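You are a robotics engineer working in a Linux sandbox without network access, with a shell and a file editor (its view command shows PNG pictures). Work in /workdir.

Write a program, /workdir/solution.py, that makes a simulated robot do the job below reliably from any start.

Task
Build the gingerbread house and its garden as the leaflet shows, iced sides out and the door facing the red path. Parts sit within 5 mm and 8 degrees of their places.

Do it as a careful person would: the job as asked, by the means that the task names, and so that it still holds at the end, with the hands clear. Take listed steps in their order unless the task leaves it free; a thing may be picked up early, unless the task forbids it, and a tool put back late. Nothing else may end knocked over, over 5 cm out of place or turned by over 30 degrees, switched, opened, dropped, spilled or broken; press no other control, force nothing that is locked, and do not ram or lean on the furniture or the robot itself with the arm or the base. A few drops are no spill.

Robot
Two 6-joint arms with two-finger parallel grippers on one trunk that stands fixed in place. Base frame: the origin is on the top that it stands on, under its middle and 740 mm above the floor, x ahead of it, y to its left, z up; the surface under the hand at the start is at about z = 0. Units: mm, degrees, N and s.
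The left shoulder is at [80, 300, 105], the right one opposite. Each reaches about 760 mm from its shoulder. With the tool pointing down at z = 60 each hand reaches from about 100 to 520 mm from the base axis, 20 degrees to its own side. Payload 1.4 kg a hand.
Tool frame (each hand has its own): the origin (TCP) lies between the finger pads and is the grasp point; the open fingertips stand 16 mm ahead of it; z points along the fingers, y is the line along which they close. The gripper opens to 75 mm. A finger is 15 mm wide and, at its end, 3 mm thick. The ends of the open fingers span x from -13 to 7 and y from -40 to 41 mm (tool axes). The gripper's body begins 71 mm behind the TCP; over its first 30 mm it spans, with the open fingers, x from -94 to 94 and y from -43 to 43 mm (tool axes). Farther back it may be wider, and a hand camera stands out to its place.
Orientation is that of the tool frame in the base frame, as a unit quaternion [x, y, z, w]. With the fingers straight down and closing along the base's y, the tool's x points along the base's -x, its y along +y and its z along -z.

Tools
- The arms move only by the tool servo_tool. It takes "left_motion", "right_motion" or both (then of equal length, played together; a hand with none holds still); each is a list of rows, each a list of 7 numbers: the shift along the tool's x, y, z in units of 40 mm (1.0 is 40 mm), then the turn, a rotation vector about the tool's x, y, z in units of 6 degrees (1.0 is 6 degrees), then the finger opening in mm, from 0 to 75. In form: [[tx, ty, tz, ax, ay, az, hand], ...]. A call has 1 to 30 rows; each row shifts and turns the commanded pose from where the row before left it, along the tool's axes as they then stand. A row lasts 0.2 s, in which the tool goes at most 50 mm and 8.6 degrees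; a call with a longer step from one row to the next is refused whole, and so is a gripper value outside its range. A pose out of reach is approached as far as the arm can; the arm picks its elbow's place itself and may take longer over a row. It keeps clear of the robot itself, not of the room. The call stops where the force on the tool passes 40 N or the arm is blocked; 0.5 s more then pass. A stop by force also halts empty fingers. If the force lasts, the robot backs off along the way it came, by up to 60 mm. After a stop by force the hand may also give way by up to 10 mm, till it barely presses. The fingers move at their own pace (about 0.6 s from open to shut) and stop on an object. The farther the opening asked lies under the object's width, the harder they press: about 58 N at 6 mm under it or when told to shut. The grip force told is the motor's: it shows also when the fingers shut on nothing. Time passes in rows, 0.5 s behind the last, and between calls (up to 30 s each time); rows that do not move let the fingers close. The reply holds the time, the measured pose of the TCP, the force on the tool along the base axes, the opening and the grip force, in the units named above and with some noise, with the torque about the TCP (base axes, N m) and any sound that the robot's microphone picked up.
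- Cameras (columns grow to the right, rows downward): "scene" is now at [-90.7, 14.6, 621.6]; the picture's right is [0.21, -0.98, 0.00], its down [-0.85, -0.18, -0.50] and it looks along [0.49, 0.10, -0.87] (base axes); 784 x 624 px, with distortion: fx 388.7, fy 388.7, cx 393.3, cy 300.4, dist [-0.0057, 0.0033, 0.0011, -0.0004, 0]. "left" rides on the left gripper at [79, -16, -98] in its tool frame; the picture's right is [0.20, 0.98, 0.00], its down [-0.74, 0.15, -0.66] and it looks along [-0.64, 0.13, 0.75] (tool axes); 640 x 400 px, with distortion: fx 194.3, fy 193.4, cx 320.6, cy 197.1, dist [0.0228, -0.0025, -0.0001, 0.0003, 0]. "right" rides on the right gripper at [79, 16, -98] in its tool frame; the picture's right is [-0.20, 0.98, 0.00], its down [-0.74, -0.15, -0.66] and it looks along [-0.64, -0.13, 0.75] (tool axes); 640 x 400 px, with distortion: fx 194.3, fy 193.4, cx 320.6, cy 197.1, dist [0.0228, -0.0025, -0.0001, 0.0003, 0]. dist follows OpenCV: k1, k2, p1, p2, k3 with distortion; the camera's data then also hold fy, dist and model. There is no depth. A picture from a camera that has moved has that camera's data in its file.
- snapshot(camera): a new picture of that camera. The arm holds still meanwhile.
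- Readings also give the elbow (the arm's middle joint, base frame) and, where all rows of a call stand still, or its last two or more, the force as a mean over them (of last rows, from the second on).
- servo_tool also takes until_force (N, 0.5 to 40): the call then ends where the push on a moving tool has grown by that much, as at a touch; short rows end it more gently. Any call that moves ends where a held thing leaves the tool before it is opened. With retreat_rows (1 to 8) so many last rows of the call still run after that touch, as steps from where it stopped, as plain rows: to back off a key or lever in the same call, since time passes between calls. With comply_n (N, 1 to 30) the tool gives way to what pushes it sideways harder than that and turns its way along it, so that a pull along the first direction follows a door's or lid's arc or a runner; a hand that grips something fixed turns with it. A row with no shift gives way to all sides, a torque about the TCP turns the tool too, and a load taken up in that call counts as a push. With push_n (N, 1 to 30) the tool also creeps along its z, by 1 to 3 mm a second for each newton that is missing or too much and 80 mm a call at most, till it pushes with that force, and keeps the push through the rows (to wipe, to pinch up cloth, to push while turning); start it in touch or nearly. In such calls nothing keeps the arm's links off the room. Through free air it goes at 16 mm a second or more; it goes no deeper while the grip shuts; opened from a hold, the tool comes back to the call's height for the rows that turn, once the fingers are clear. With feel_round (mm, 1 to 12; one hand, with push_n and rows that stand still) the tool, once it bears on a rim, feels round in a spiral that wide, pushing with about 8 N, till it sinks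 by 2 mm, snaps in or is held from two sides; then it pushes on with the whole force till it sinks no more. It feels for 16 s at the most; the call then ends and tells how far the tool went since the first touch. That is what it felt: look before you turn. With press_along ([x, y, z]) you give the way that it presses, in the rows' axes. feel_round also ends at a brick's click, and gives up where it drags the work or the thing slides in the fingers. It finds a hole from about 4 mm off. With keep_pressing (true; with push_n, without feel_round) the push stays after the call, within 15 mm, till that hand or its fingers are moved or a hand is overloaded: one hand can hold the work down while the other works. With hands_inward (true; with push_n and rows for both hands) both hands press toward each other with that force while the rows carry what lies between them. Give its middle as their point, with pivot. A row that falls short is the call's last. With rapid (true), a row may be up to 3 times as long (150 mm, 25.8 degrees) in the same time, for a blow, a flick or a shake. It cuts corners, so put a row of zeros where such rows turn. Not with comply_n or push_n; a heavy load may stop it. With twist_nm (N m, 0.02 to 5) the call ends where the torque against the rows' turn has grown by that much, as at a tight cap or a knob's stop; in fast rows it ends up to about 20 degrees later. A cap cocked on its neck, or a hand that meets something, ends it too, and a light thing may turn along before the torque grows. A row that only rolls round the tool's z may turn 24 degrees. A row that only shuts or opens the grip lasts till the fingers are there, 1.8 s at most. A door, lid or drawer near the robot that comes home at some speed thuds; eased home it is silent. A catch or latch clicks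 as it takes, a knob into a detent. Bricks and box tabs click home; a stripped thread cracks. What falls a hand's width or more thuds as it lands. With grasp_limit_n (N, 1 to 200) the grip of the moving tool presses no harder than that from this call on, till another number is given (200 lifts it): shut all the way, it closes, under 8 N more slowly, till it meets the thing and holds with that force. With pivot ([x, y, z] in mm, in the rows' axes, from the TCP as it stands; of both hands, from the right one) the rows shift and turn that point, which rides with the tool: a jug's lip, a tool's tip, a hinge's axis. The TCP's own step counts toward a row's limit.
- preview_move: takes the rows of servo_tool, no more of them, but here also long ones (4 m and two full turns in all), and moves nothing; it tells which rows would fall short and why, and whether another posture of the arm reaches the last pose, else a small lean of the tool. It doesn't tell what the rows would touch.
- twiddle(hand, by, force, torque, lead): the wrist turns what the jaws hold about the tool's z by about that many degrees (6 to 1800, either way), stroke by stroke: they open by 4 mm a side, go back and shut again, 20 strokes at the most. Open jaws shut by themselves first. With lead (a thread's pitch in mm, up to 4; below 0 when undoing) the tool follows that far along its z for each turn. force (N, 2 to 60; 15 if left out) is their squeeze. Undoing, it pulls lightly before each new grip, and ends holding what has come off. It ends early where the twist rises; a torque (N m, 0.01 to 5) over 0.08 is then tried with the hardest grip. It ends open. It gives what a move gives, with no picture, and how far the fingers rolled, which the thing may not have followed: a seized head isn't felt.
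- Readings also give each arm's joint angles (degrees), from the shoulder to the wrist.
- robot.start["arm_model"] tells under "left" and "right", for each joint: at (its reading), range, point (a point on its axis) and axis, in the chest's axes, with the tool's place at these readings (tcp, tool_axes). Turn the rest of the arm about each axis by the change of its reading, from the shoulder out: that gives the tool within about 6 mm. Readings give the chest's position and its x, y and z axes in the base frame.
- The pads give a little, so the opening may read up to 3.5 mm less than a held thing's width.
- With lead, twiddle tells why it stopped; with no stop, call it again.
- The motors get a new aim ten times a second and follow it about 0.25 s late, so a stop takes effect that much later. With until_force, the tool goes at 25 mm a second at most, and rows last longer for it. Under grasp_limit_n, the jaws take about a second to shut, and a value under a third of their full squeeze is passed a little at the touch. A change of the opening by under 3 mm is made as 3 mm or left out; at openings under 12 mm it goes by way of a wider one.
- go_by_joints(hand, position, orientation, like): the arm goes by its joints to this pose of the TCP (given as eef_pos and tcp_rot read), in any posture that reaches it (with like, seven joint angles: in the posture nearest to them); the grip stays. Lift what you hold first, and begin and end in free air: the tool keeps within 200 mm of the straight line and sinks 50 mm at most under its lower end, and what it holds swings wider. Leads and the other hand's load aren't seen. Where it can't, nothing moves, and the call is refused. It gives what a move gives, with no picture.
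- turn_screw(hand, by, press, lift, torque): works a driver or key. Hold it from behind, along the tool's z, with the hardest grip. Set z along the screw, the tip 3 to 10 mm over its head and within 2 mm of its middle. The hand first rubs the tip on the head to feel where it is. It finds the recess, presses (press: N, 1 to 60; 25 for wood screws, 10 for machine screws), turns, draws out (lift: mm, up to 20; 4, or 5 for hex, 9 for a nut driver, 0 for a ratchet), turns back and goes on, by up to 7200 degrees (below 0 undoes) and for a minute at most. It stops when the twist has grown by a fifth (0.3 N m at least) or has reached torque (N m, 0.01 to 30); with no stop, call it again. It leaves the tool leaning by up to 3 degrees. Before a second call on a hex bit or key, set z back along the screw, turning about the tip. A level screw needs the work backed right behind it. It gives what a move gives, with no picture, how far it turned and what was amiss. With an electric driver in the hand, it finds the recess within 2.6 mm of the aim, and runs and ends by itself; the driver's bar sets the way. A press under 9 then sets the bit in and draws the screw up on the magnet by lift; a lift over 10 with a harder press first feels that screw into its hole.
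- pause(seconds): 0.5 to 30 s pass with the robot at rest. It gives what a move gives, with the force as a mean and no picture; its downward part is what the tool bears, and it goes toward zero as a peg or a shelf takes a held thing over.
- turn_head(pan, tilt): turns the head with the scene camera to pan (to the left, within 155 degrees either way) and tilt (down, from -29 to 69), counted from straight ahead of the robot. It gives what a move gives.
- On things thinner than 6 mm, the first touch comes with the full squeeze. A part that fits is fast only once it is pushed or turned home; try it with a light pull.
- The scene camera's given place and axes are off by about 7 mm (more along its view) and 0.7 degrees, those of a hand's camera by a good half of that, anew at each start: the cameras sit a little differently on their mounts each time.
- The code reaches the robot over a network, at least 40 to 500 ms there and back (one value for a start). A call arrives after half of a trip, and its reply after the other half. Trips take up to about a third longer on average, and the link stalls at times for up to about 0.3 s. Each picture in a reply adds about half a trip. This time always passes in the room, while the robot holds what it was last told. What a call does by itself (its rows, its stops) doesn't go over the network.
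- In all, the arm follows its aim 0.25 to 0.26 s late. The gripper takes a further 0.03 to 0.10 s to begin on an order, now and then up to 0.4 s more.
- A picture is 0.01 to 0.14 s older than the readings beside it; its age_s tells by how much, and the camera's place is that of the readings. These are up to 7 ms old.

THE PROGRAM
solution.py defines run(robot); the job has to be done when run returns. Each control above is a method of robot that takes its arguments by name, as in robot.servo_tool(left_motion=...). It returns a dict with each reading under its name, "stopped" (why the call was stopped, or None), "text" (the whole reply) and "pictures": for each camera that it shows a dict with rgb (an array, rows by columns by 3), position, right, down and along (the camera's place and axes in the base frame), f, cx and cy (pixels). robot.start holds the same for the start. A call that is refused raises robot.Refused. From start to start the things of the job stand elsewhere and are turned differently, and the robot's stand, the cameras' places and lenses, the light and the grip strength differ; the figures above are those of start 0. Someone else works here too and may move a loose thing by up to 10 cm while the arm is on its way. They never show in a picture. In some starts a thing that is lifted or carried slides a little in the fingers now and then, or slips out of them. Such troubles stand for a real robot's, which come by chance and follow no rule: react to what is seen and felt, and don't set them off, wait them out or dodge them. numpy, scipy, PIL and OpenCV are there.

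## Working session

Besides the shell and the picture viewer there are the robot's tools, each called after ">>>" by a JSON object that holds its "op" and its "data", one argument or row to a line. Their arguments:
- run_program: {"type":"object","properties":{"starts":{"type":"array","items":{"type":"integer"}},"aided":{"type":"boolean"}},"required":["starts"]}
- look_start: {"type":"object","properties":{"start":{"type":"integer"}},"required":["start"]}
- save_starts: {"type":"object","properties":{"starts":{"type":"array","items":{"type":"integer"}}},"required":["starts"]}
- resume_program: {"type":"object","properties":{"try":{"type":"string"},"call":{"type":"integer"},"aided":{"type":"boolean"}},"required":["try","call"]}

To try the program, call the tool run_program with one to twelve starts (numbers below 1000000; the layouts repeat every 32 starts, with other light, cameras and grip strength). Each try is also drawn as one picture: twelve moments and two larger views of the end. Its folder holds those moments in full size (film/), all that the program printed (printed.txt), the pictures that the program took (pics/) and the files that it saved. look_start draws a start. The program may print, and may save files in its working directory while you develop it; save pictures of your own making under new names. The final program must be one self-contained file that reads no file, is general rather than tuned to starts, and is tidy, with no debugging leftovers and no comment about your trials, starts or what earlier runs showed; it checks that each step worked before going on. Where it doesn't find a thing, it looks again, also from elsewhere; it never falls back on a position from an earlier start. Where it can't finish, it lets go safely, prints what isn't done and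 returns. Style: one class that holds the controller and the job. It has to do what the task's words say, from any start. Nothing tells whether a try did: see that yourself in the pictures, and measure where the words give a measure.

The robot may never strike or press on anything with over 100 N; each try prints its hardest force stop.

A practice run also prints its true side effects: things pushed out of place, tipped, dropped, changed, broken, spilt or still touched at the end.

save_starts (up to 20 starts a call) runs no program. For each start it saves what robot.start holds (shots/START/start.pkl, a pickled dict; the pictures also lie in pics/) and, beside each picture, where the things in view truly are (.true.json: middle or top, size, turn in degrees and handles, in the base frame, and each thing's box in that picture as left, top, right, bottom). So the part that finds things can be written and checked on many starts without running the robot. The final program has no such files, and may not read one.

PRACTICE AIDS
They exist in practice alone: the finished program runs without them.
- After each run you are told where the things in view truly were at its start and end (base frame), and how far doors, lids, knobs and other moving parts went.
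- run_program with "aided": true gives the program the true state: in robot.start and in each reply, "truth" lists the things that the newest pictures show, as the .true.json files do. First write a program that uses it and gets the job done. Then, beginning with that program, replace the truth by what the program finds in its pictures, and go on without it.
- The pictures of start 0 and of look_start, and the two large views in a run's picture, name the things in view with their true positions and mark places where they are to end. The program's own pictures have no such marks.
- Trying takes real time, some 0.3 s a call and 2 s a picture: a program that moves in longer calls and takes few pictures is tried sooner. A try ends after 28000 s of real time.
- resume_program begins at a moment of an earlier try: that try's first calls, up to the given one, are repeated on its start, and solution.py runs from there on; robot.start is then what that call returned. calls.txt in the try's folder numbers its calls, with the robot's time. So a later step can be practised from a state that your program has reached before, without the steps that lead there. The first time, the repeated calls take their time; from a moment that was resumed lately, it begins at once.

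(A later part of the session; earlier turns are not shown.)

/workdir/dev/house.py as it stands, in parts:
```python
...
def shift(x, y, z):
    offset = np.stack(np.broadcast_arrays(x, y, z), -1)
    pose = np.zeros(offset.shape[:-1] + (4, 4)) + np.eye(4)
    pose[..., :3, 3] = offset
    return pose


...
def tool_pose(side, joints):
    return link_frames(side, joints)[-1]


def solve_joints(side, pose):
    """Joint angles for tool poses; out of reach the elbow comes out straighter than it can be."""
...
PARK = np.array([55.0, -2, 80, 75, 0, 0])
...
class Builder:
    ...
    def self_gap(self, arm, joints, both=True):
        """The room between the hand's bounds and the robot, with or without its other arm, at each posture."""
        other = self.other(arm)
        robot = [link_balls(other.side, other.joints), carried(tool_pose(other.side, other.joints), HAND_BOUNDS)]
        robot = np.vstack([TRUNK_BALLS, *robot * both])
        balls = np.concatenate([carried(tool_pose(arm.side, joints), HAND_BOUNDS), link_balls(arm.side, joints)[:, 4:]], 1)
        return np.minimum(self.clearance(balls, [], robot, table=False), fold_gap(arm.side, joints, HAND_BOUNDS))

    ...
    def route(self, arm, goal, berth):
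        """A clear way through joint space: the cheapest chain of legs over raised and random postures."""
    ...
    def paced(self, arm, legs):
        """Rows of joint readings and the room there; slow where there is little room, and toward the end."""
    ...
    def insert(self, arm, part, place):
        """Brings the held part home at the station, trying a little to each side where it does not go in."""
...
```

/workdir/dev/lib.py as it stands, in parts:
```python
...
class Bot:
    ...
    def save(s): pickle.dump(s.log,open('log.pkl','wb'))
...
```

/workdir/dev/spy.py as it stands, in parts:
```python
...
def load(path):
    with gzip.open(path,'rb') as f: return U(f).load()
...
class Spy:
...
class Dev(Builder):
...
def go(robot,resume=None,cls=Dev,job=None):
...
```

View /tmp/v.png

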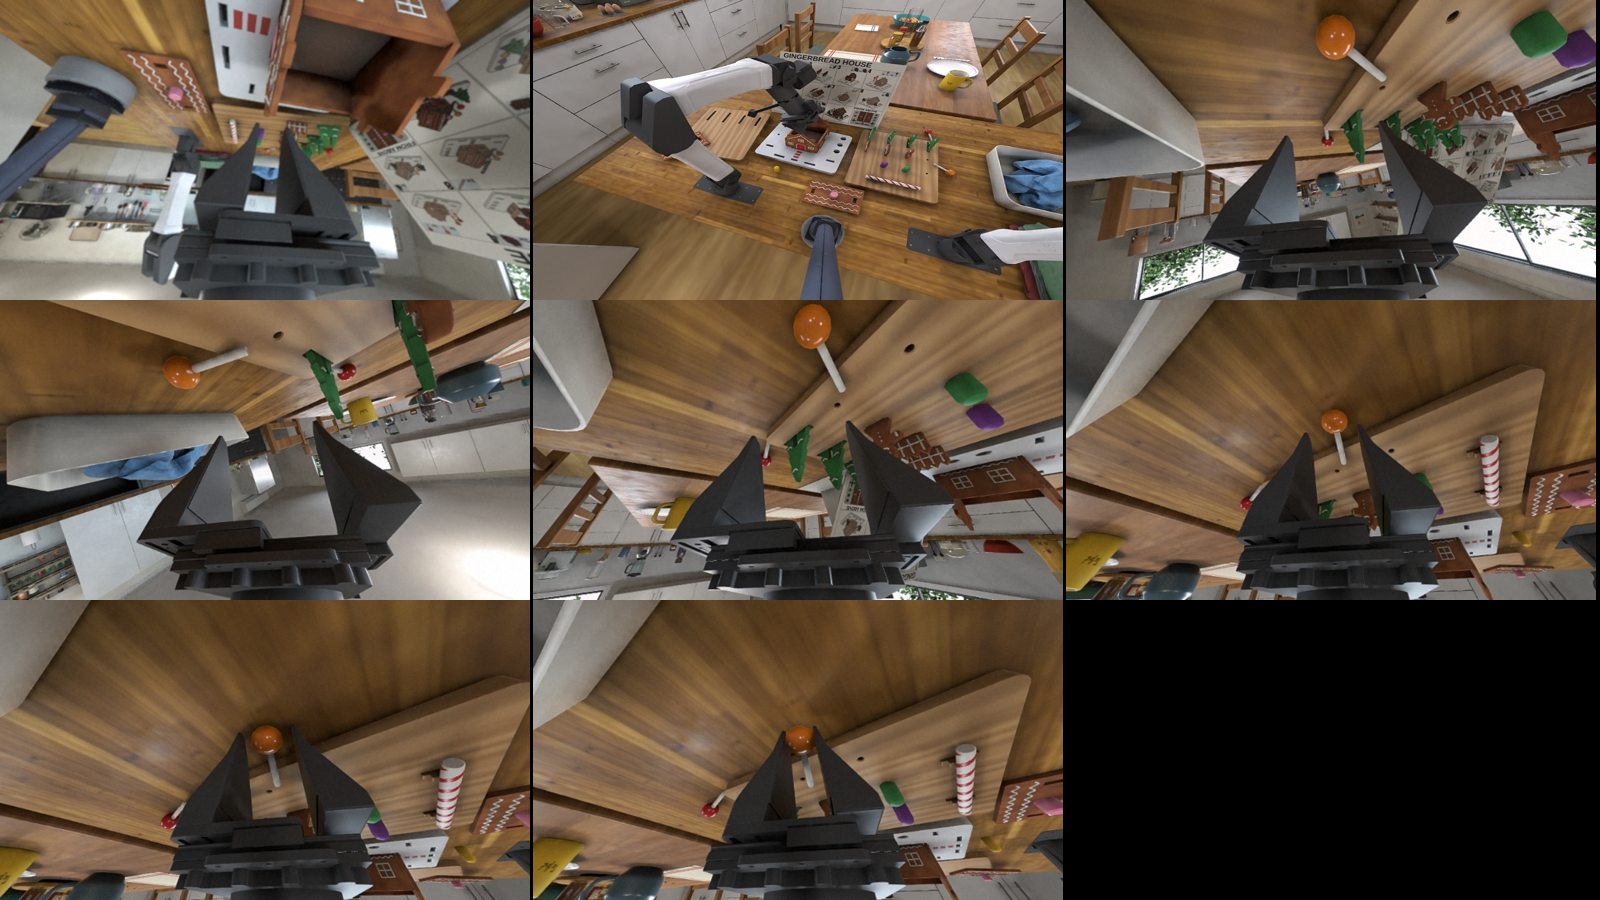

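```bash
cd /workdir; python - <<'EOF'
import json,glob
from PIL import Image
fs=[f for f in sorted(glob.glob('runs/038_start29/pics/*.png'),key=lambda f:int(f.split('/')[-1].split('_')[0])) if 372<=int(f.split('/')[-1].split('_')[0])<=420]
for i,f in enumerate(fs):
    j=json.load(open(f[:-3]+'json')); print(f.split('/')[-1],[round(x) for x in j['position']],[round(x,2) for x in j['along']])
W=Image.new('RGB',(1600,1100))
hand=[f for f in fs if 'scene' not in f]
W.paste(Image.open('runs/038_start29/film/01_708s.png').resize((800,640)),(0,0))
W.paste(Image.open('runs/038_start29/film/04_1734s.png').resize((800,640)),(800,0))
W.paste(Image.open(hand[-1]),(0,650))
sc=[f for f in fs if 'scene' in f]
W.paste(Image.open(sc[-1]).resize((565,450)),(800,650))
W.save('/tmp/v.png')
EOF
sed -n 200,330p src/6_find.py; grep -n "PARK\|HAND_BOUNDS\|TRUNK_BALLS\|def fold_gap\|def link_balls" src/[1-6]*.py
```

```text
374_right.png [74, -115, 152] [0.4, 0.06, -0.92]
376_right.png [75, -115, 138] [0.4, 0.06, -0.92]
378_right.png [76, -114, 138] [0.4, 0.06, -0.92]
381_right.png [76, -114, 136] [0.39, 0.06, -0.92]
385_scene.png [-87, 26, 629] [0.55, 0.2, -0.81]
388_right.png [68, -136, 139] [0.83, 0.36, -0.43]
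391_right.png [190, -185, 132] [-0.37, 0.89, -0.28]
394_right.png [69, -157, 114] [0.87, 0.42, -0.27]
400_left.png [165, -93, 179] [-0.27, -0.2, -0.94]
402_scene.png [-87, 26, 629] [0.55, 0.2, -0.81]
406_scene.png [-87, 26, 629] [0.55, 0.2, -0.81]
410_scene.png [-87, 26, 629] [0.55, 0.2, -0.81]
414_scene.png [-87, 26, 629] [0.55, 0.2, -0.81]
418_scene.png [-87, 26, 629] [0.55, 0.2, -0.81]
        for _ in range(7):
            if not self.face(arm, part, max(110, length(part.shape.high - part.shape.low) * 0.8)):
                break
            view = self.take_view(arm.camera)
            if part.looks and self.observe(view, part) or self.spot(view, part, nearby=True):
                part.looks += 1
                lead = lead if lead > 12 else self.tell_ends(view, part, lead)
            else:
                misses += 1
            if misses > 1 + bool(part.kind.rims):
                part.found = False
                raise Trouble(f"the {part.name} is not where it was seen")
            if part.looks >= 3 and lead > 5:
                break
        self.rest_on_ground(part)

    def search_views(self, near):
        """Pictures from the head, and then from both hands over the table, beginning near a point."""
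        for arm in self.arms.values():
            self.park(arm)
        for y in sorted((-450, 0, 450), key=lambda y: abs(y - near[1])):
            yield self.overview(y)
        board = self.where(self.board)[1, 3] if self.board.found else 0
        targets = [np.array([x, board + y, 0]) for x in (150, 370, 590) for y in range(-560, 561, 224)]
        for target in sorted(targets, key=lambda p: length(p - near)) if self.surroundings else ():
            arm = self.nearer_arm(target)
            self.make_room(arm)
            choices = self.viewpoints(arm, target, (230, 400), 3000)
            if len(choices):
                eyes = (tool_pose(arm.side, choices) @ arm.camera.pose)[:, :3, 3]
                if self.reaches(arm, choices[np.argmax(unit(eyes - target)[:, 2])]):
                    yield self.take_view(arm.camera)

    def search(self, parts):
        """Looks around till these parts are found."""
        for view in self.search_views(self.middle(parts[0])):
            if view.camera.white is not None and all([part.found or self.spot(view, part) for part in parts]):
                return
        raise Trouble("cannot find the " + ", ".join(part.name for part in parts if not part.found))

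    def overview(self, y):
        """A picture from the head, turned to that side of the table."""
        if y != self.gaze:
            pan, tilt = np.degrees([np.arctan2(y, 420), np.arctan2(620, np.hypot(420, y))])
            self.read(self.robot.turn_head(pan=float(pan), tilt=float(tilt)))
            self.gaze = y
        return self.take_view(self.scene)

    def loose_parts(self):
        return [part for part in self.parts if part.parent is None]

    def find_board_and_trays(self):
        for view in self.search_views(np.zeros(3)):
            guesses = [shift(335, y, BOARD_TOP) @ spin("z", yaw) for y in range(-360, 361, 60) for yaw in (-9, 9)]
            self.locate(view, self.board, guesses, spread((28, 25, 0.3), (0.1, 0.1, 6)))
            for name, side in (("tray", -1), ("rack", 1)) if self.board.found else ():
                guesses = [shift(x, self.where(self.board)[1, 3] + side * y, TRAY_TOP)
                           for x in (295, 330, 365) for y in range(250, 401, 30)]
                self.locate(view, self.trays[name], guesses, spread((15, 12, 0.3), (0.1, 0.1, 5)))
            if all(top.found for top in self.tops):
                return
        raise Trouble("cannot find the board and both trays")

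    def review(self):
        """Checks from the head that nothing has been moved, and looks for what has."""
        view = self.overview(round(self.where(self.board)[1, 3] / 150) * 150)
        for top in self.tops:
            guesses = [shift(x, y, 0) @ self.where(top) @ spin("z", yaw)
                       for x in range(-90, 91, 45) for y in range(-90, 91, 45) for yaw in (-14, 0, 14)]
            self.locate(view, top, guesses, spread((18, 18, 0.3), (0.1, 0.1, 6)))
        for part in self.parts:
            movable = part.parent is None or "gumdrop" in part.name and part.parent is not self.board
            if movable and part.found and self.has_gone(view, part):
                self.stray(part)
        for part in self.loose_parts():
            part.found or self.spot(view, part)

    def has_gone(self, view, part):
        """Whether a loose part's place is in plain sight, with neither its tint nor its outline there."""
        centre, camera = apply(self.where(part), part.kind.mark), self.where(view.camera)
        around = centre + 14 * np.array([(1, 0, 0), (-1, 0, 0), (0, 1, 0), (0, -1, 0), (0, 0, 0)]) + 3 * UP
        local = apply(inverse(camera), around)
        arms = np.vstack([self.arm_balls(arm) for arm in self.arms.values()]) + [0, 0, 0, 35]
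        hidden = self.obstruction(view, part, self.surroundings)(around) | behind_balls(camera[:3, 3], around, arms)
        if (hidden | ~in_picture(view, local)).any():
            return False
        pixels = np.argwhere(tinted(view, part.kind.tint))[:, ::-1]
        if (length(pixels - project(view, local[-1])) < 17 * view.focal[0] / local[-1, 2]).sum() > 5:
            return False
        result = self.fit(view, part, ASTRAY / 9)
        return bool(result and result.quality < SEEN_WELL)

    def place_surroundings(self):
        self.surroundings = [(SHAPES[form], self.where(self.trays["tray"]) @ pose) for form, pose in SURROUNDINGS.items()]

    def survey(self):
        """Finds everything, and learns the errors of arms and cameras from close views of the board and trays."""
        for arm in self.arms.values():
            self.glide(arm, shift(-15, 0, 45) @ self.where(arm) @ spin("y", -15))
        self.find_board_and_trays()
        self.place_surroundings()
        for view in itertools.islice(self.search_views(np.zeros(3)), 3):
            for part in self.loose_parts():
                part.found or self.spot(view, part)
        for arm, name in zip(self.arms.values(), ("rack", "tray")):
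            stock = [part for part in self.parts if part.parent is self.trays[name]]
            for thing in [self.board] * 4 + [stock[0], stock[3], stock[-1 if name == "rack" else 6]]:
                if self.face(arm, thing, 170):
                    self.look(arm.camera, *([thing] if thing is self.board else stock))
        self.place_surroundings()

src/1_geometry.py:209:HAND_BOUNDS = np.array([[x, s * y, z, radius] for s in (1, -1) for x, y, z, radius in
src/1_geometry.py:214:TRUNK_BALLS = np.vstack([POLE_BALLS, BASE_BALLS])
src/1_geometry.py:232:def link_balls(side, joints):
src/1_geometry.py:237:def fold_gap(side, joints, balls):
src/5_filter.py:24:PARK = np.array([55.0, -2, 80, 75, 0, 0])
```

View /tmp/v.png

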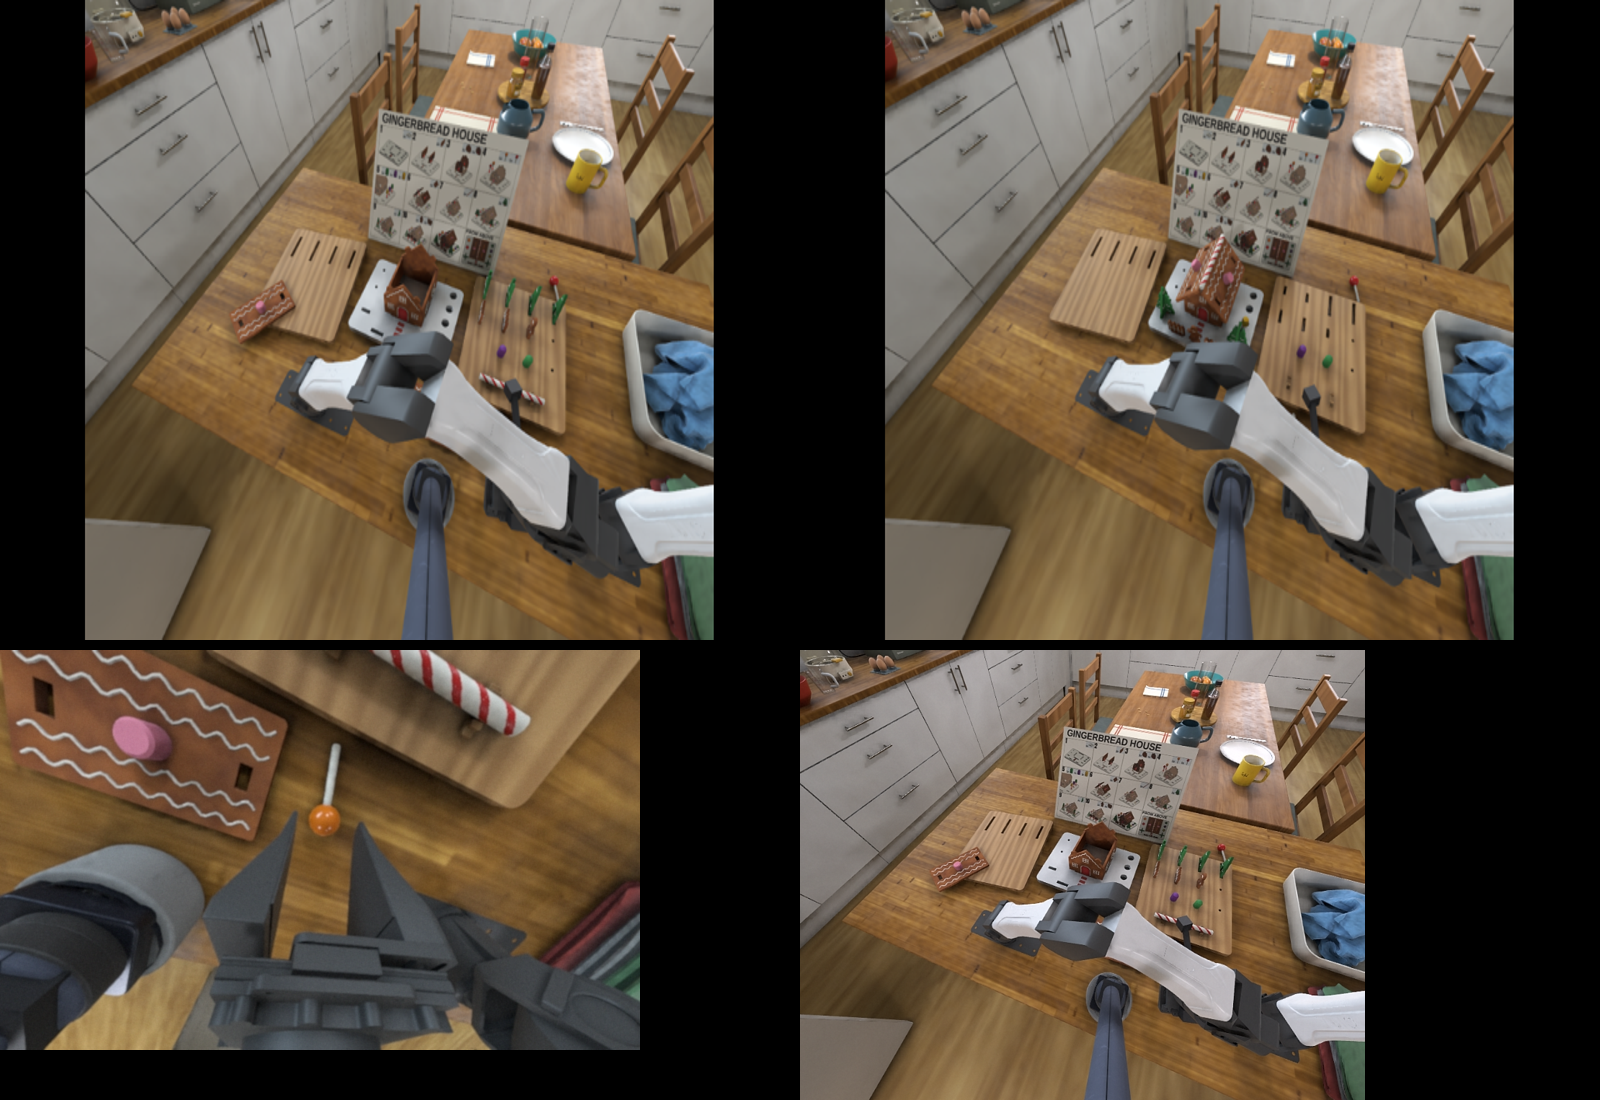

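```bash
cd /workdir; sed -n 120,260p src/1_geometry.py; cat dev/spy.py; grep -n "class Builder" -A45 src/5_filter.py
```

```text
    """Joint angles for tool poses; out of reach the elbow comes out straighter than it can be."""
    wrist = pose[..., :3, :] @ [-TOOL_OFFSET, 0, -TOOL_LENGTH, 1] - [60, 300 * side, 105]
    pan = np.degrees(np.arctan2(wrist[..., 1], wrist[..., 0]))
    hand = spin("z", -pan) @ pose
    lean = np.degrees(np.arctan2(hand[..., 0, 2], hand[..., 2, 2])) % 360
    yaw = -np.degrees(np.arcsin(np.clip(hand[..., 1, 2], -1, 1)))
    roll = np.degrees(np.arctan2(hand[..., 1, 0], hand[..., 1, 1]))
    out = length(wrist[..., :2]) - 20 - WRIST * np.sin(lean * DEGREE)
    up = wrist[..., 2] - WRIST * np.cos(lean * DEGREE)
    cosine = (out ** 2 + up ** 2 - UPPER_ARM ** 2 - FOREARM ** 2) / (2 * UPPER_ARM * FOREARM)
    bend = np.arccos(np.clip(cosine, -1, 1))
    shoulder = np.degrees(np.arctan2(out, up) - np.arctan2(FOREARM * np.sin(bend), UPPER_ARM + FOREARM * np.cos(bend)))
    elbow = np.degrees(bend) + ELBOW_BEND
    return np.stack([pan, shoulder, elbow, lean - shoulder - elbow, yaw, roll], -1)


def joint_room(joints, bend=12):
    """Degrees to the nearest joint limit, counting an elbow with no more than that bend as one."""
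    room = np.minimum(joints - JOINT_LOW, JOINT_HIGH - joints).min(-1)
    return np.minimum(room, joints[..., 2] - ELBOW_BEND - bend)


def within_reach(points):
    return (points[..., 0] > -30) & (points[..., 0] < 740) & (np.abs(points[..., 1]) < 900)


def joint_twists(side, joints):
    """The twist of the tool in the base frame for one degree of each joint (6 x 6)."""
    frames = link_frames(side, joints)
    axes = np.array([frame[:3, k] for frame, k in zip(frames, JOINT_AXES)]) * DEGREE
    return np.c_[np.cross([frame[:3, 3] for frame in frames[:6]], axes), axes].T


def gravity_torques(side, joints):
    frames = link_frames(side, joints)
    masses = ((1, 1.5, (0, 0, 132)), (2, 1.0, (0, 0, 126)), (3, 0.45, (0, 0, 37)), (4, 0.4, (0, 0, 0)),
              (5, 0.7, (9, 0, 71)))
    torques = np.zeros(6)
    for link, mass, centre in masses:
        for j in range(link + 1):
            lever = (frames[link] @ np.r_[centre, 1])[:3] - frames[j][:3, 3]
            torques[j] -= 0.00981 * mass * np.cross(lever, UP) @ frames[j][:3, JOINT_AXES[j]]
    return torques


def read_joints(hand, reply):
    """Joint angles from a reply, refined by the more finely given tool position."""
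    side, given = SIDES[hand], reply[hand + "_joint angles"]
    joints = np.array([-side * given[0], given[1], given[3], given[4], -side * (given[5] - 90), -side * given[6]])
    position = tool_pose(side, joints)[:3, 3]
    slope = (adjoint(shift(*-position)) @ joint_twists(side, joints))[:3]
    return joints + slope.T @ np.linalg.solve(slope @ slope.T + 4 * np.eye(3), reply[hand + "_eef_pos"] - position)


# Cross-sections of a finger: z, rear x, inner and outer distance from the pad's plane. Its front lies at x = 6.8.
FINGER = np.array([[16, -4.6, 0, 2.5], [4, -15.9, 0, 4.85], [-10.5, -29.9, 1, 7.4], [-30, -47.3, 2.3, 15.4],
                   [-48, -81, 5.6, 23.3], [-66, -94, 5.6, 24.8]])
FINGER_FRONT = 6.8


def finger_balls():
    """Balls (x, y from the pad's plane, z, radius) that fill one finger."""
    balls = []
    for z in (14.7, 11, 6.5, 1, -5.5, -13, -22, -33, -46, -58):
        rear, outer = (np.interp(-z, -FINGER[:, 0], FINGER[:, k]) for k in (1, 3))
        radius = outer / 2
        count = int((FINGER_FRONT - rear - 2 * radius) / max(1.2 * radius, 4.5)) + 2
        balls += [(x, radius, z, radius) for x in np.linspace(rear + radius, FINGER_FRONT - radius, count)]
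    return np.array(balls)


def body_balls(side):
    """Balls (x, y, z, radius) that fill the gripper's housing, its motor and its camera."""
    balls = [(x, y, -78, 7) for x in np.linspace(-87, 4, 9) for y in np.linspace(-36, 36, 7)]
    balls += [(x, y, -65, 7) for x in np.linspace(-87, 4, 9) for y in (-29, 29)]
    balls += [(3, y, -65, 7) for y in np.linspace(-20, 20, 5)]
    balls += [(x, y, -94, 12) for x in (-80, -4) for y in (-24, -8, 8, 24)]
    balls += [(-TOOL_OFFSET, 0, z, 34) for z in (-105, -125, -145, -166)]
    balls += [(x, -16 * side, -114, 14) for x in (5, 25, 45, 65)]
    balls += [(86, -16 * side + y, -107, 19) for y in (-6, 6)]
    return np.array(balls, float)


FINGER_BALLS = finger_balls()
BODY_BALLS = {side: body_balls(side) for side in (1, -1)}
LINK_BALLS = ((1, np.array([[0.0, 0, z, 42] for z in np.linspace(40, 230, 6)] + [[0, 0, UPPER_ARM, 55]])),
              (2, np.array([[x, 0.0, z, 42] for x, z in zip(np.linspace(-45, -5, 6), np.linspace(40, 215, 6))])),
              (3, np.array([[0.0, 0, z, 44] for z in (0, 37, 74)])))
# The room that the robot keeps for a hand when it guards against meeting itself.
HAND_BOUNDS = np.array([[x, s * y, z, radius] for s in (1, -1) for x, y, z, radius in
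                        ((-5, 28, 5, 26), (0, 42, -50, 30), (-72, 40, -64, 36), (-44, 0, -125, 42), (82, 10, -112, 26))], float)
POLE_BALLS = np.array([[-0.25 * z, 0, z, 34] for z in range(0, 330, 40)] + [[0, 0, z, 52] for z in (-8, 140, 180)])
BASE_BALLS = np.array([[x, 300 * side + y, -6.0, 12] for side in (1, -1) for x in (35, 55, 75, 88)
                       for y in range(-90, 91, 15)] + [[60, 300 * side, z, 54] for side in (1, -1) for z in (35, 90)])
TRUNK_BALLS = np.vstack([POLE_BALLS, BASE_BALLS])


def hand_balls(side, opening):
    finger = FINGER_BALLS + [0, opening / 2, 0, 0]
    return np.vstack([finger, finger * [1, -1, 1, 1], BODY_BALLS[side]])


def specks(points):
    """The points as balls of no size."""
    return np.concatenate([points, np.zeros(points.shape[:-1] + (1,))], -1)


def carried(pose, balls):
    centres = apply(pose, balls[:, :3])
    return np.concatenate([centres, np.broadcast_to(balls[:, 3:], centres.shape[:-1] + (1,))], -1)


def link_balls(side, joints):
    frames = link_frames(side, joints)
    return np.concatenate([carried(frames[link], balls) for link, balls in LINK_BALLS], -2)


def fold_gap(side, joints, balls):
    """The least gap between the arm's two long links and these balls, which ride on the tool."""
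    frames, gaps = link_frames(side, joints), []
    for link, reach, radius, near in ((1, UPPER_ARM, 40, balls), (2, FOREARM, 56, balls[balls[:, 2] > -120])):
        centres = apply(inverse(frames[link]) @ frames[-1], near[:, :3])
        gaps.append((length(centres - np.clip(centres, 0, reach) * UP) - radius - near[:, 3]).min(-1))
    return np.minimum(*gaps)


"""Dev wrapper: logs calls, pictures and filter states."""
import os, sys, time, pickle, io, json, traceback, gzip
sys.path.insert(0,'/workdir/dev')
import house
from house import *
np.set_printoptions(precision=1,suppress=True,linewidth=200)
SHARED={}
for n,s in SHAPES.items(): SHARED['S'+n]=s
for n,k in KINDS.items(): SHARED['K'+n]=k
IDS={id(v):k for k,v in SHARED.items()}
class P(pickle.Pickler):
    def persistent_id(s,o): return IDS.get(id(o))
class U(pickle.Unpickler):
    def persistent_load(s,k): return SHARED[k]
def dump(o,path):
    with gzip.open(path,'wb',compresslevel=1) as f: P(f).dump(o)
def load(path):
    with gzip.open(path,'rb') as f: return U(f).load()
def state(b): return {k:v for k,v in vars(b).items() if k not in('robot','dir','log')}
def restore(path,cls=Builder):
    b=cls.__new__(cls); vars(b).update(load(path))
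    for a in b.arms.values():
        if not hasattr(a,'grasp'): a.grasp=Record(width=getattr(a,'span',6),girth=getattr(a,'span',6),unfit=0,cost=0)
    for a in b.arms.values(): vars(a).setdefault('witness',False); vars(a).setdefault('squeeze',15.)
    for x in b.seats+b.slots+[p.station for p in b.parts if p.station]:
        if hasattr(x,'anchors'):
            x.needs=[a for a,_ in x.anchors]; x.anchor=np.array(x.anchors[0][1],float) if x.anchors and x.form!='roof' else None; x.tries=14; del x.anchors
    for x in b.seats+b.slots+[p.station for p in b.parts if p.station]: vars(x).setdefault('follows',(1,1,0))
    if b.surroundings: b.place_surroundings()
    for p in b.parts:
        vars(p).setdefault('berth',0.); vars(p).setdefault('ghost',False); vars(p).setdefault('spare',16.); p.grasps=p.kind.grasps
    return b
class Abort(Exception): pass
class Spy:
    limit=2000
    def __init__(s,robot,d): s.r=robot; s.n=0; s.d=d; s.start=robot.start; s.Refused=robot.Refused; s.t=robot.start.get('t',0); s.truth=None; s.f=open(d+'/calls.pkl','wb'); s.last=None
    def __getattr__(s,name):
        f=getattr(s.r,name)
        def call(**k):
            r=f(**k); s.n+=1; s.t=r.get('t',s.t); s.truth=r.get('truth') or s.truth
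            if name not in('snapshot','preview_move'): s.last=r
            if s.n>s.limit: raise Abort()
            pickle.dump((s.n,name,k,{a:v for a,v in r.items() if a not in('pictures',)}),s.f); s.f.flush()
            if name=='snapshot': dump(r['pictures'][k['camera']],'%s/p%04d.gz'%(s.d,s.n))
            if 'sound' in r.get('text','') or 'thud' in r.get('text','') or 'crack' in r.get('text',''): print(s.n,'TEXT',[l for l in r['text'].split('\n') if 'sound' in l or 'thud' in l or 'crack' in l])
            return r
        return call
def tw(T):
    t=to_twist(T); return np.r_[t[:3],t[3:]/DEGREE]
class Dev(Builder):
    def say(s,*a):
        line=' '.join(map(str,('%d t%.0f'%(s.robot.n,s.robot.t),)+a)); s.log.write(line+'\n'); s.log.flush()
    def note(s,*a):
        s.log.write(' '.join(map(str,('   %d'%s.robot.n,)+a))+'\n'); s.log.flush()
    def take_view(s,camera):
        dump(state(s),'%s/s%04d.gz'%(s.dir,s.robot.n+1)); return super().take_view(camera)
    def observe(s,view,thing):
        a=s.where(thing); c=s.where(view.camera); s._q=[]; r=super().observe(view,thing)
        d=tw(inverse(inverse(c)@a)@inverse(s.where(view.camera))@s.where(thing))
        s.note('see',view.camera.name,thing.name,r,s._q,'d',d,'sd',np.sqrt(np.diag(s.doubt(thing,view.camera)))/np.r_[1,1,1,[DEGREE]*3]); return r
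    def fit(s,view,thing,slack=0.0):
        r=super().fit(view,thing,slack)
        if r and hasattr(s,'_q') and len(s._q)<3: s._q.append('n%d q%.2f e%.0f'%(len(r.edges),r.quality,r.evidence))
        return r
    def play(s,arm,path,**k):
        try: return super().play(arm,path,**k)
        finally:
            r=s.robot.last; e=tool_pose(arm.side,arm.joints)[:3,3]-tool_pose(arm.side,arm.command)[:3,3]
            s.note('play',sys._getframe(1).f_code.co_name,sys._getframe(2).f_code.co_name,arm.name,len(path),'at',s.where(arm)[:3,3],'lag',e,'F',np.array(r[arm.name+'_force']),'w',arm.width,'f%.0f'%arm.squeeze,r['stopped'] or '')
    def plan(s,part,seat,*a,**k):
        t=time.time(); r=super().plan(part,seat,*a,**k); s.say('plan',part.name,r.arm.name,'cost %.1f spare %d'%(r.cost,r.spare),'%.1fs'%(time.time()-t)); return r
    def move_part(s,part,*a,**k):
        dump(state(s),'%s/m%04d.gz'%(s.dir,s.robot.n)); s.say('MOVE',part.name,s.middle(part))
        return super().move_part(part,*a,**k)
    def push(s,part,rake):
        s.say('RAKE',part.name,rake.arm.name,len(rake.tools),'cost %.0f'%rake.cost); return super().push(part,rake)
    most=10
    def note_setback(s,part,e):
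        s.say('TROUBLE',e); s.most-=1; part.setbacks+=1; part.berth+=10*isinstance(e,Hemmed)
        if s.most<0: raise Abort()
    def permitted(s,arm,path):
        r=super().permitted(arm,path)
        if not r: s.say('HEMMED',arm.name,'%.0f'%s.self_gap(arm,path).min())
        return r
    def has_gone(s,v,p):
        r=super().has_gone(v,p)
        if r: s.say('gone',p.name,s.middle(p))
        return r
    def scan(s,v,t,*a,**k):
        r=super().scan(v,t,*a,**k)
        if r: s.note('found',t.name,v.camera.name,s.middle(t))
        return r
    def heights_over(s,part,place):
        h=super().heights_over(part,place)
        s.note('height',h,'of %.0f'%place.depth,tw(inverse(s.at_station(place))@s.where(part))); return h
    def steer(s,*a,**k):
        try: return super().steer(*a,**k)
        except Turned: s.say('TURNED'); raise
    def check_house(s):
        s.say('CHECK'); dump(state(s),'%s/m%04d.gz'%(s.dir,s.robot.n)); super().check_house()
    def release(s,arm,part,place):
        s.note('release',part.name,getattr(place,'name','table'),'err',tw(inverse(s.at_station(place))@s.where(part))); super().release(arm,part,place)
        s.say('PUT',part.name,'>',getattr(place,'name','table'),tw(inverse(s.at_station(place))@s.where(part)))
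def go(robot,resume=None,cls=Dev,job=None):
    d='/workdir/logs/%s_%d'%(time.strftime('%d%H%M%S'),os.getpid()); os.makedirs(d); print('LOG',d); t0=time.time()
    spy=Spy(robot,d)
    if resume: b=restore(resume,cls); b.robot=spy; spy.n=int(resume[-7:-3])
    else: b=cls(spy)
    b.dir=d; b.log=open(d+'/log.txt','w')
    try: (job or (lambda b: b.run()))(b)
    except Exception: print(traceback.format_exc()[-300:]); b.log.write(traceback.format_exc())
    print('EMPTY',[x.name for x in b.seats if not x.part],'real %.0f'%(time.time()-t0))
    dump(state(b),d+'/end.gz'); b.say('END real %.0f cpu %.0f'%(time.time()-t0,time.process_time()))
44:class Builder:
45-    def __init__(self, robot):
46-        self.robot = robot
47-        self.random = np.random.default_rng(0)
48-        self.covariance = np.zeros((0, 0))
49-        self.frames, self.things, self.parts, self.arms = [], [], [], {}
50-        for hand, side in SIDES.items():
51-            joints = read_joints(hand, robot.start)
52-            arm = self.add_frame(hand, None, ARM_SPREAD, side=side, errors=USUAL_ERRORS.copy(), joints=joints,
53-                                 command=joints, opening=75.0, width=75.0, squeeze=0.0, held=None, grasp=None, trust=0.0,
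54-                                 way_back=None, hover=None, witness=False)
55-            arm.camera = self.add_frame(hand, arm, spread((3, 3.5, 4.5), 0.45), CAMERA_MOUNTS[hand], white=None)
56-            arm.jaws = self.add_frame("jaws", arm, spread(0.25, 0.4), slack=None)
57-            self.arms[hand] = arm
58-        self.head = self.add_frame("head", None, spread(1e-3, 1e-3))
59-        self.scene = self.add_frame("scene", self.head, spread((5, 5, 9), 0.7), white=None)
60-        self.board = self.add_thing("board", slack=9 * ON_TABLE)
61-        self.trays = {name: self.add_thing("tray", slack=9 * ON_TABLE) for name in STOCK}
62-        self.tops = [self.board, *self.trays.values()]
63-        self.seats = leaflet_seats(self.board)
64-        self.surroundings, self.gaze, self.slots = [], None, []
65-        for name, tray in self.trays.items():
66-            for form, pose in STOCK[name]:
67-                part = self.add_part(form)
68-                part.station, part.slack = station(tray, pose, TAB, form=form, part=part), 4 * IN_SLOT
69-                self.slots.append(part.station)
70-                self.reset(part, tray, pose, 2 * IN_SLOT)
71-        for form in LOOSE:
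72-            self.add_part(form)
73-
74-    # ------------------------------------------------------------ what is where
75-
76-    def add_frame(self, name, parent, covariance, pose=np.eye(4), errors=None, **more):
77-        """Adds an arm, a camera or a thing to the filter; its error is a twist in its own frame."""
78-        start = len(self.covariance)
79-        frame = Record(name=name, parent=parent, pose=pose, errors=errors, at=slice(start, start + len(covariance)), **more)
80-        self.covariance = np.pad(self.covariance, (0, len(covariance)))
81-        self.frames.append(frame)
82-        self.loosen(frame, covariance)
83-        return frame
84-
85-    def add_thing(self, form, slack):
86-        """Slack is how far the thing may have slid when it is not quite where it was."""
87-        thing = self.add_frame(form, None, slack, shape=SHAPES[form], slack=slack, found=False)
88-        self.things.append(thing)
89-        return thing
```

```bash
cd /workdir; sed -n 40,135p runs/038_start266/calls.txt | awk '{printf "%s:%s:%s ",$1,$2,substr($4,1,4)}'; echo; ls runs/038_start266/pics | grep png | awk -F_ '$1>=40 && $1<=140' | sort -n | tr '\n' ' '; grep -n "roof" src/4_parts.py; grep -n "def roof_kind" -A22 src/4_parts.py; cat dev/why2.py
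```

```text
40:73.2:prev 41:77.1:serv 42:77.2:snap 43:78.0:prev 44:81.1:serv 45:81.2:snap 46:82.0:prev 47:87.4:serv 48:87.5:snap 49:88.1:prev 50:91.0:serv 51:91.2:snap 52:92.1:prev 53:98.4:serv 54:98.5:snap 55:99.4:prev 56:102.5:serv 57:102.7:snap 58:104.8:turn 59:104.9:snap 60:105.5:prev 61:110.2:serv 62:110.7:prev 63:115.7:serv 64:115.9:snap 65:116.7:prev 66:119.4:serv 67:119.5:snap 68:120.2:prev 69:123.3:serv 70:123.5:snap 71:125.8:snap 72:126.7:prev 73:129.6:serv 74:129.8:snap 75:132.9:snap 76:133.7:prev 77:136.4:serv 78:136.6:snap 79:138.9:snap 80:139.8:prev 81:142.4:serv 82:142.6:snap 83:145.3:snap 84:146.3:prev 85:149.6:serv 86:149.8:snap 87:150.5:prev 88:153.8:serv 89:153.9:snap 90:154.8:prev 91:156.3:serv 92:156.5:snap 93:157.1:snap 94:157.7:prev 95:161.9:serv 96:163.3:turn 97:163.5:snap 98:165.7:turn 99:165.9:snap 100:168.3:turn 101:168.5:snap 102:168.8:prev 103:171.5:serv 104:171.7:snap 105:172.1:prev 106:177.9:serv 107:178.1:snap 108:178.4:prev 109:183.9:serv 110:184.0:snap 111:187.0:turn 112:187.3:snap 113:188.1:prev 114:192.3:serv 115:192.5:snap 116:196.2:serv 117:196.3:snap 118:199.0:serv 119:201.4:serv 120:205.3:serv 121:205.5:snap 122:206.0:prev 123:212.7:serv 124:212.8:snap 125:216.0:serv 126:216.2:snap 127:219.1:serv 128:222.6:serv 129:225.2:serv 130:225.4:snap 131:226.7:serv 132:227.6:serv 133:231.1:serv 134:231.2:snap 135:231.7:snap 
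042_left.png 049_right.png 052_right.png 056_right.png 060_right.png 063_right.png 067_right.png 070_right.png 073_scene.png 079_left.png 083_left.png 087_left.png 088_scene.png 091_left.png 092_scene.png 095_left.png 096_scene.png 099_left.png 100_scene.png 103_left.png 107_left.png 110_left.png 111_scene.png 115_scene.png 117_scene.png 119_scene.png 122_left.png 126_left.png 129_left.png 131_scene.png 134_left.png 136_left.png 96:def roof_kind():
101:    return kind("roof", holds, FLIPS, [shift(0, 0, 6)], "pink", 560, (0, 0, 10), [(0, 59.5, 0), (0, -59.5, 0)],
121:    "roof": roof_kind(),
126:LOOSE = ["roof", "roof", "red lollipop", "orange lollipop", "yellow gumdrop"]
155:        add(hand + " roof panel", "roof", slope @ shift(0, side * PEG_FROM_RIDGE, 6) @ spin("z", 90), PEG,
158:        needs=[seats[hand + " roof panel"] for hand in SIDES], anchor=0 * UP, follows=(0, 1, 0))
164:    for hand, side in SIDES.items():  # The fences go in leaning a little, so that the hand clears the roof.
96:def roof_kind():
97-    """The grip narrows the whole panel, so its slots meet the pegs only if the jaws close across it."""
98-    holds = [grasp for tilt, depth in ((0, 9), (15, 10), (-15, 10), (30, 11), (-30, 11)) for turn in range(-90, 90, 15)
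99-             for grasp in grasps((0, 0, 11), [spin("z", 90 + turn) @ spin("y", tilt)], depth, 22, [(0, 0, -6), (0, 0, 6)],
100-                                 abs(tilt) / 30, {0: 0, 15: 2, 30: 25}.get(abs(turn), np.inf))]
101-    return kind("roof", holds, FLIPS, [shift(0, 0, 6)], "pink", 560, (0, 0, 10), [(0, 59.5, 0), (0, -59.5, 0)],
102-                wobble=1.5, tight=True, leeway=np.array([3.0, 1, 1]), nudges=NUDGES_ACROSS)
103-
104-
105-def stick_kind():
106-    holds = grasps((0, 0, 0), tilts(45, 135, 5), 12.5, 12, [(0, 0, -8), (0, 0, 8)])
107-    turns = np.concatenate([SPINS, END_OVER_END @ SPINS])
108-    rests = [shift(0, 0, 6) @ spin("y", 90)]
109-    return kind("candy stick", holds, turns, rests, "red or pink", 100, feet=[(0, 0, 50), (0, 0, -50)])
110-
111-
112-GABLE_RIMS = [(0, -10, 70), (40, 88.5, 16.6, 45, 25), (-40, 88.5, 16.6, -45, 25)]  # It droops when held by a peg.
113-KINDS = {
114-    "wall": plate_kind("wall", (44,), "ginger", 6000, [(44, 29.5, 59, 90), (-44, 29.5, 59, 90), (0, -10, 60)]),
115-    "back gable": plate_kind("back gable", (90, 76, 62), "ginger", 9000, GABLE_RIMS),
116-    "front gable": plate_kind("front gable", (90, 76, 62), "ginger", 8000, GABLE_RIMS),
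117-    "lower tree": plate_kind("lower tree", (32, 44), "green", 2000, [(0, 2.5, 56), (0, -10, 24)]),
118-    "upper tree": plate_kind("upper tree", (69,), "green", 2000, [(0, 3, 56), (0, 43.5, 33)]),
# why2.py logid statefile name : what blocks the grasps of a loose part
from spy import *
import glob,collections
def why(b,part,top=4,holds=None,spare=SNUG):
    place=b.departure(part); holds=holds or part.kind.grasps
    for arm in b.arms.values():
        H=part.kind.turns[:,None]@np.array([g.pose for g in holds]); T=b.at_station(place)@H
        u=(T[...,2,2]<-.3)&(np.abs(T[...,2,1])<.42); u[u]=b.room(arm,T[u])>LEAST_ROOM
        W=np.broadcast_to([g.width for g in holds],u.shape)[u]; T=T[u]
        if not len(T): print('   ',arm.name,'unreachable'); continue
        St=np.array([T,b.at_station(place,place.depth+HOVER)@H[u],b.withdrawn(arm,part,place,T)]); ok=b.room(arm,St).min(0)>LEAST_ROOM
        St=St[:,ok]; n=St.shape[1]
        if not n: print('   ',arm.name,'no room'); continue
        names=['leaflet','basket','cloths']+[t.name for t in b.known() if t is not part]; obs=b.obstacles(part)
        hand=hand_balls(arm.side,W[0]+spare); hand[:,3]+=.03*length(hand[:,:3]-16*UP); J=solve_joints(arm.side,St)
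        B=np.concatenate([carried(St,hand),link_balls(arm.side,J)[...,7:,:]],-2)
        G={nm+str(i):b.clearance(B,[o],np.zeros((0,4)),8.,False).min(0) for i,(nm,o) in enumerate(zip(names,obs))}
        G['table']=(B[...,2]-B[...,3]).min((0,2)); G['self']=(b.self_gap(arm,J.reshape(-1,6),False).reshape(3,-1).min(0)+2)/3
        G['itself']=b.clearance(B[0],[(part.shape,b.at_station(place))],np.zeros((0,4)),8.,False)
        K=list(G); M=np.array([G[k] for k in K]); m=M.min(0)
        print('   ',arm.name,len(T),n)
        for k in np.argsort(-m)[:top]: print('      ',' '.join('%s %.1f'%(K[i],M[i,k]) for i in np.argsort(M[:,k])[:3]),'| z',St[0,k,:3,2].round(1),'y',St[0,k,:3,1].round(1),'J',J[0,k].round())
if __name__=='__main__':
    d=sorted(glob.glob('/workdir/logs/*%s*'%sys.argv[1]))[-1]; b=restore(d+'/'+sys.argv[2]+'.gz'); p=[p for p in b.parts if sys.argv[3] in p.name][0]
    W=b.where(p); TR=inverse(b.where(b.trays['tray'])); print(p.name,W[:3,3],W[:3,2],'in tray',(TR@W)[:3,3],'tray',b.where(b.trays['tray'])[:3,3],to_twist(b.where(b.trays['tray']))[5]/DEGREE); why(b,p)
```

```bash
cd /workdir; cat > solution.py <<'EOF'
import sys; sys.path.insert(0,'/workdir/dev')
from spy import *
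def probe(robot):
    print(robot.start['text'][:900])
    r=robot.pause(seconds=0.5); robot.start={**robot.start,**r}
    b=Builder(robot); a=b.arms['left']; a.opening=a.width=r['left_gripper_width']
    print('J',a.joints,b.arms['right'].joints,'gap',b.self_gap(a,a.joints[None]),b.self_gap(a,a.joints[None],False))
    def pv(tag,path):
        t=robot.preview_move(**b.rows(a,path))['text']; print(tag,'g%.0f'%b.self_gap(a,path).min(),t[:260].replace('\n',' ') if 'meet' in t else 'ok')
    pv('zero',a.joints[None])
    for j in range(6):
        for d in (-4,-1,1,4): pv('j%d %+d'%(j,d),np.linspace(a.joints,a.joints+d*np.eye(6)[j],3)[1:])
    T=tool_pose(1,a.joints)
    for v in ((10,0,0),(-10,0,0),(0,10,0),(0,-10,0),(0,0,10),(0,0,40),(30,0,0),(0,30,0)):
        pv(str(v),np.array([solve_joints(1,shift(*np.array(v)*s)@T) for s in (.5,1)]))
    for berth in (0,15,30):
        try:
            rows=b.paced(a,b.route(a,PARK,berth))[:,:6]; print(rows[:4]); pv('park%d'%berth,rows[np.linspace(0,len(rows)-1,min(30,len(rows))).round().astype(int)])
        except Exception as e: print(e)
def run(robot):
    if robot.start.get('t',0)>5: return probe(robot)
    Spy.limit=105; Dev.most=14; go(robot)
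EOF
```

```text
(no output)
```

>>> {"op": "resume_program", "data": {
  "try": "038_start29",
  "call": 363,
  "aided": true
}}

```text
start 29: the program ran to its end; ended at 671 s after 37 calls; force stops 0; side effects: none; picture: runs/039_start29/film.png
truly, at the start (base frame, mm): snow board middle [330.0, 160.0, 9.0], turned -93.0 degrees; front gable middle [388.0, 565.0, 68.0], turned 7.0 degrees; side wall middle [403.0, 439.0, 40.0], turned 7.0 degrees; roof panel middle [242.0, 224.0, 31.0], turned -68.0 degrees; lower tree half middle [457.0, -39.0, 39.0], turned 0.0 degrees; upper tree half middle [457.0, -167.0, 45.0], turned 0.0 degrees; garden fence middle [381.0, -39.0, 27.0], turned 0.0 degrees; back gable middle [396.0, 503.0, 68.0], turned 7.0 degrees; side wall middle [410.0, 376.0, 40.0], turned 7.0 degrees; roof panel middle [183.0, 542.0, 29.0], turned 58.0 degrees; lower tree half middle [457.0, -103.0, 39.0], turned 0.0 degrees; upper tree half middle [457.0, -231.0, 45.0], turned 0.0 degrees; garden fence middle [381.0, -103.0, 27.0], turned 0.0 degrees; gingerbread man middle [381.0, -167.0, 37.0], turned 0.0 degrees; candy stick middle [235.0, -135.0, 26.0], turned -90.0 degrees; red lollipop middle [539.0, -237.0, 8.0], turned 114.0 degrees
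truly, at the end (base frame, mm): snow board middle [330.0, 160.0, 9.0], turned -93.0 degrees; front gable middle [298.0, 162.0, 70.0], turned -93.0 degrees; side wall middle [361.0, 210.0, 42.0], turned 178.0 degrees; roof panel middle [133.0, 6.0, 13.0], turned -179.0 degrees; lower tree half middle [457.0, -39.0, 39.0], turned 0.0 degrees; upper tree half middle [457.0, -167.0, 45.0], turned 0.0 degrees; garden fence middle [381.0, -39.0, 27.0], turned 0.0 degrees; back gable middle [417.0, 155.0, 70.0], turned 88.0 degrees; side wall middle [356.0, 107.0, 42.0], turned -3.0 degrees; roof panel middle [183.0, 542.0, 29.0], turned 58.0 degrees; lower tree half middle [457.0, -103.0, 39.0], turned 0.0 degrees; upper tree half middle [457.0, -231.0, 45.0], turned 0.0 degrees; garden fence middle [381.0, -103.0, 27.0], turned 0.0 degrees; gingerbread man middle [381.0, -167.0, 37.0], turned 0.0 degrees; candy stick middle [235.0, -135.0, 26.0], turned -90.0 degrees; red lollipop middle [539.0, -237.0, 8.0], turned 114.0 degrees
d meet the robot's body; short by 7.0 mm and 2.0 degrees; no clear posture reaches the last pose from here; it does with the tool turned by [-13.0, -3.0, -6.0] degrees about the base axes)
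j3 -1 g30 ok
j3 +1 g31 ok
j3 +4 g26 ok
j4 -4 g31 left hand would fall short: row 1, 2 (row 1: the arm would meet the robot's body; short by 6.0 mm and 2.0 degrees; no clear posture reaches the last pose from here; it does with the tool turned by [-7.0, -12.0, -5.0] degrees about the base axes)
j4 -1 g31 ok
j4 +1 g31 ok
j4 +4 g31 ok
j5 -4 g31 ok
j5 -1 g31 ok
j5 +1 g31 ok
j5 +4 g31 ok
(10, 0, 0) g32 left hand would fall short: row 1, 2 (row 1: the arm would meet the robot's body; short by 5.0 mm and 0.0 degrees; no clear posture reaches the last pose from here; it does with the tool turned by [-7.0, -12.0, -5.0] degrees about the base axes)
(-10, 0, 0) g26 ok
(0, 10, 0) g30 ok
(0, -10, 0) g23 left hand would fall short: row 1, 2 (row 1: the arm would meet the robot's body; short by 5.0 mm and 0.0 degrees; no clear posture reaches the last pose from here; it does with the tool turned by [-7.0, -12.0, -5.0] degrees about the base axes)
(0, 0, 10) g32 ok
(0, 0, 40) g22 ok
(30, 0, 0) g33 left hand would fall short: row 1, 2 (row 1: the arm would meet the robot's body; short by 15.0 mm and 0.0 degrees; no clear posture reaches the last pose from here; it does with the tool turned by [-7.0, -12.0, -5.0] degrees about the base axes)
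(0, 30, 0) g15 ok
[[-90.8  44.1  68.   75.5 -23.7  68.9]
 [-86.2  42.6  68.4  75.5 -23.   66.7]
 [-81.4  41.1  68.8  75.5 -22.2  64.4]
 [-76.5  39.5  69.2  75.4 -21.4  62.1]]
park0 g35 left hand would fall short: row 1, 2, 3, 4, 5, 6, 7 (row 1: the arm would meet the robot's body; short by 27.0 mm and 6.0 degrees; another posture of the arm reaches the last pose)
[[-90.8  44.1  68.   75.5 -23.7  68.9]
 [-86.2  42.6  68.4  75.5 -23.   66.7]
 [-81.4  41.1  68.8  75.5 -22.2  64.4]
 [-76.5  39.5  69.2  75.4 -21.4  62.1]]
park15 g35 left hand would fall short: row 1, 2, 3, 4, 5, 6, 7 (row 1: the arm would meet the robot's body; short by 27.0 mm and 6.0 degrees; another posture of the arm reaches the last pose)
[[-92.4  44.6  67.9  75.5 -24.   69.6]
 [-90.   43.8  68.1  75.5 -23.6  68.5]
 [-87.   42.8  68.3  75.5 -23.1  67. ]
 [-82.9  41.6  68.7  75.5 -22.4  65.1]]
park30 g33 left hand would fall short: row 1, 2, 3, 4, 5, 6, 7, 8 (row 1: the arm would meet the robot's body; short by 15.0 mm and 3.0 degrees; another posture of the arm reaches the last pose)
```

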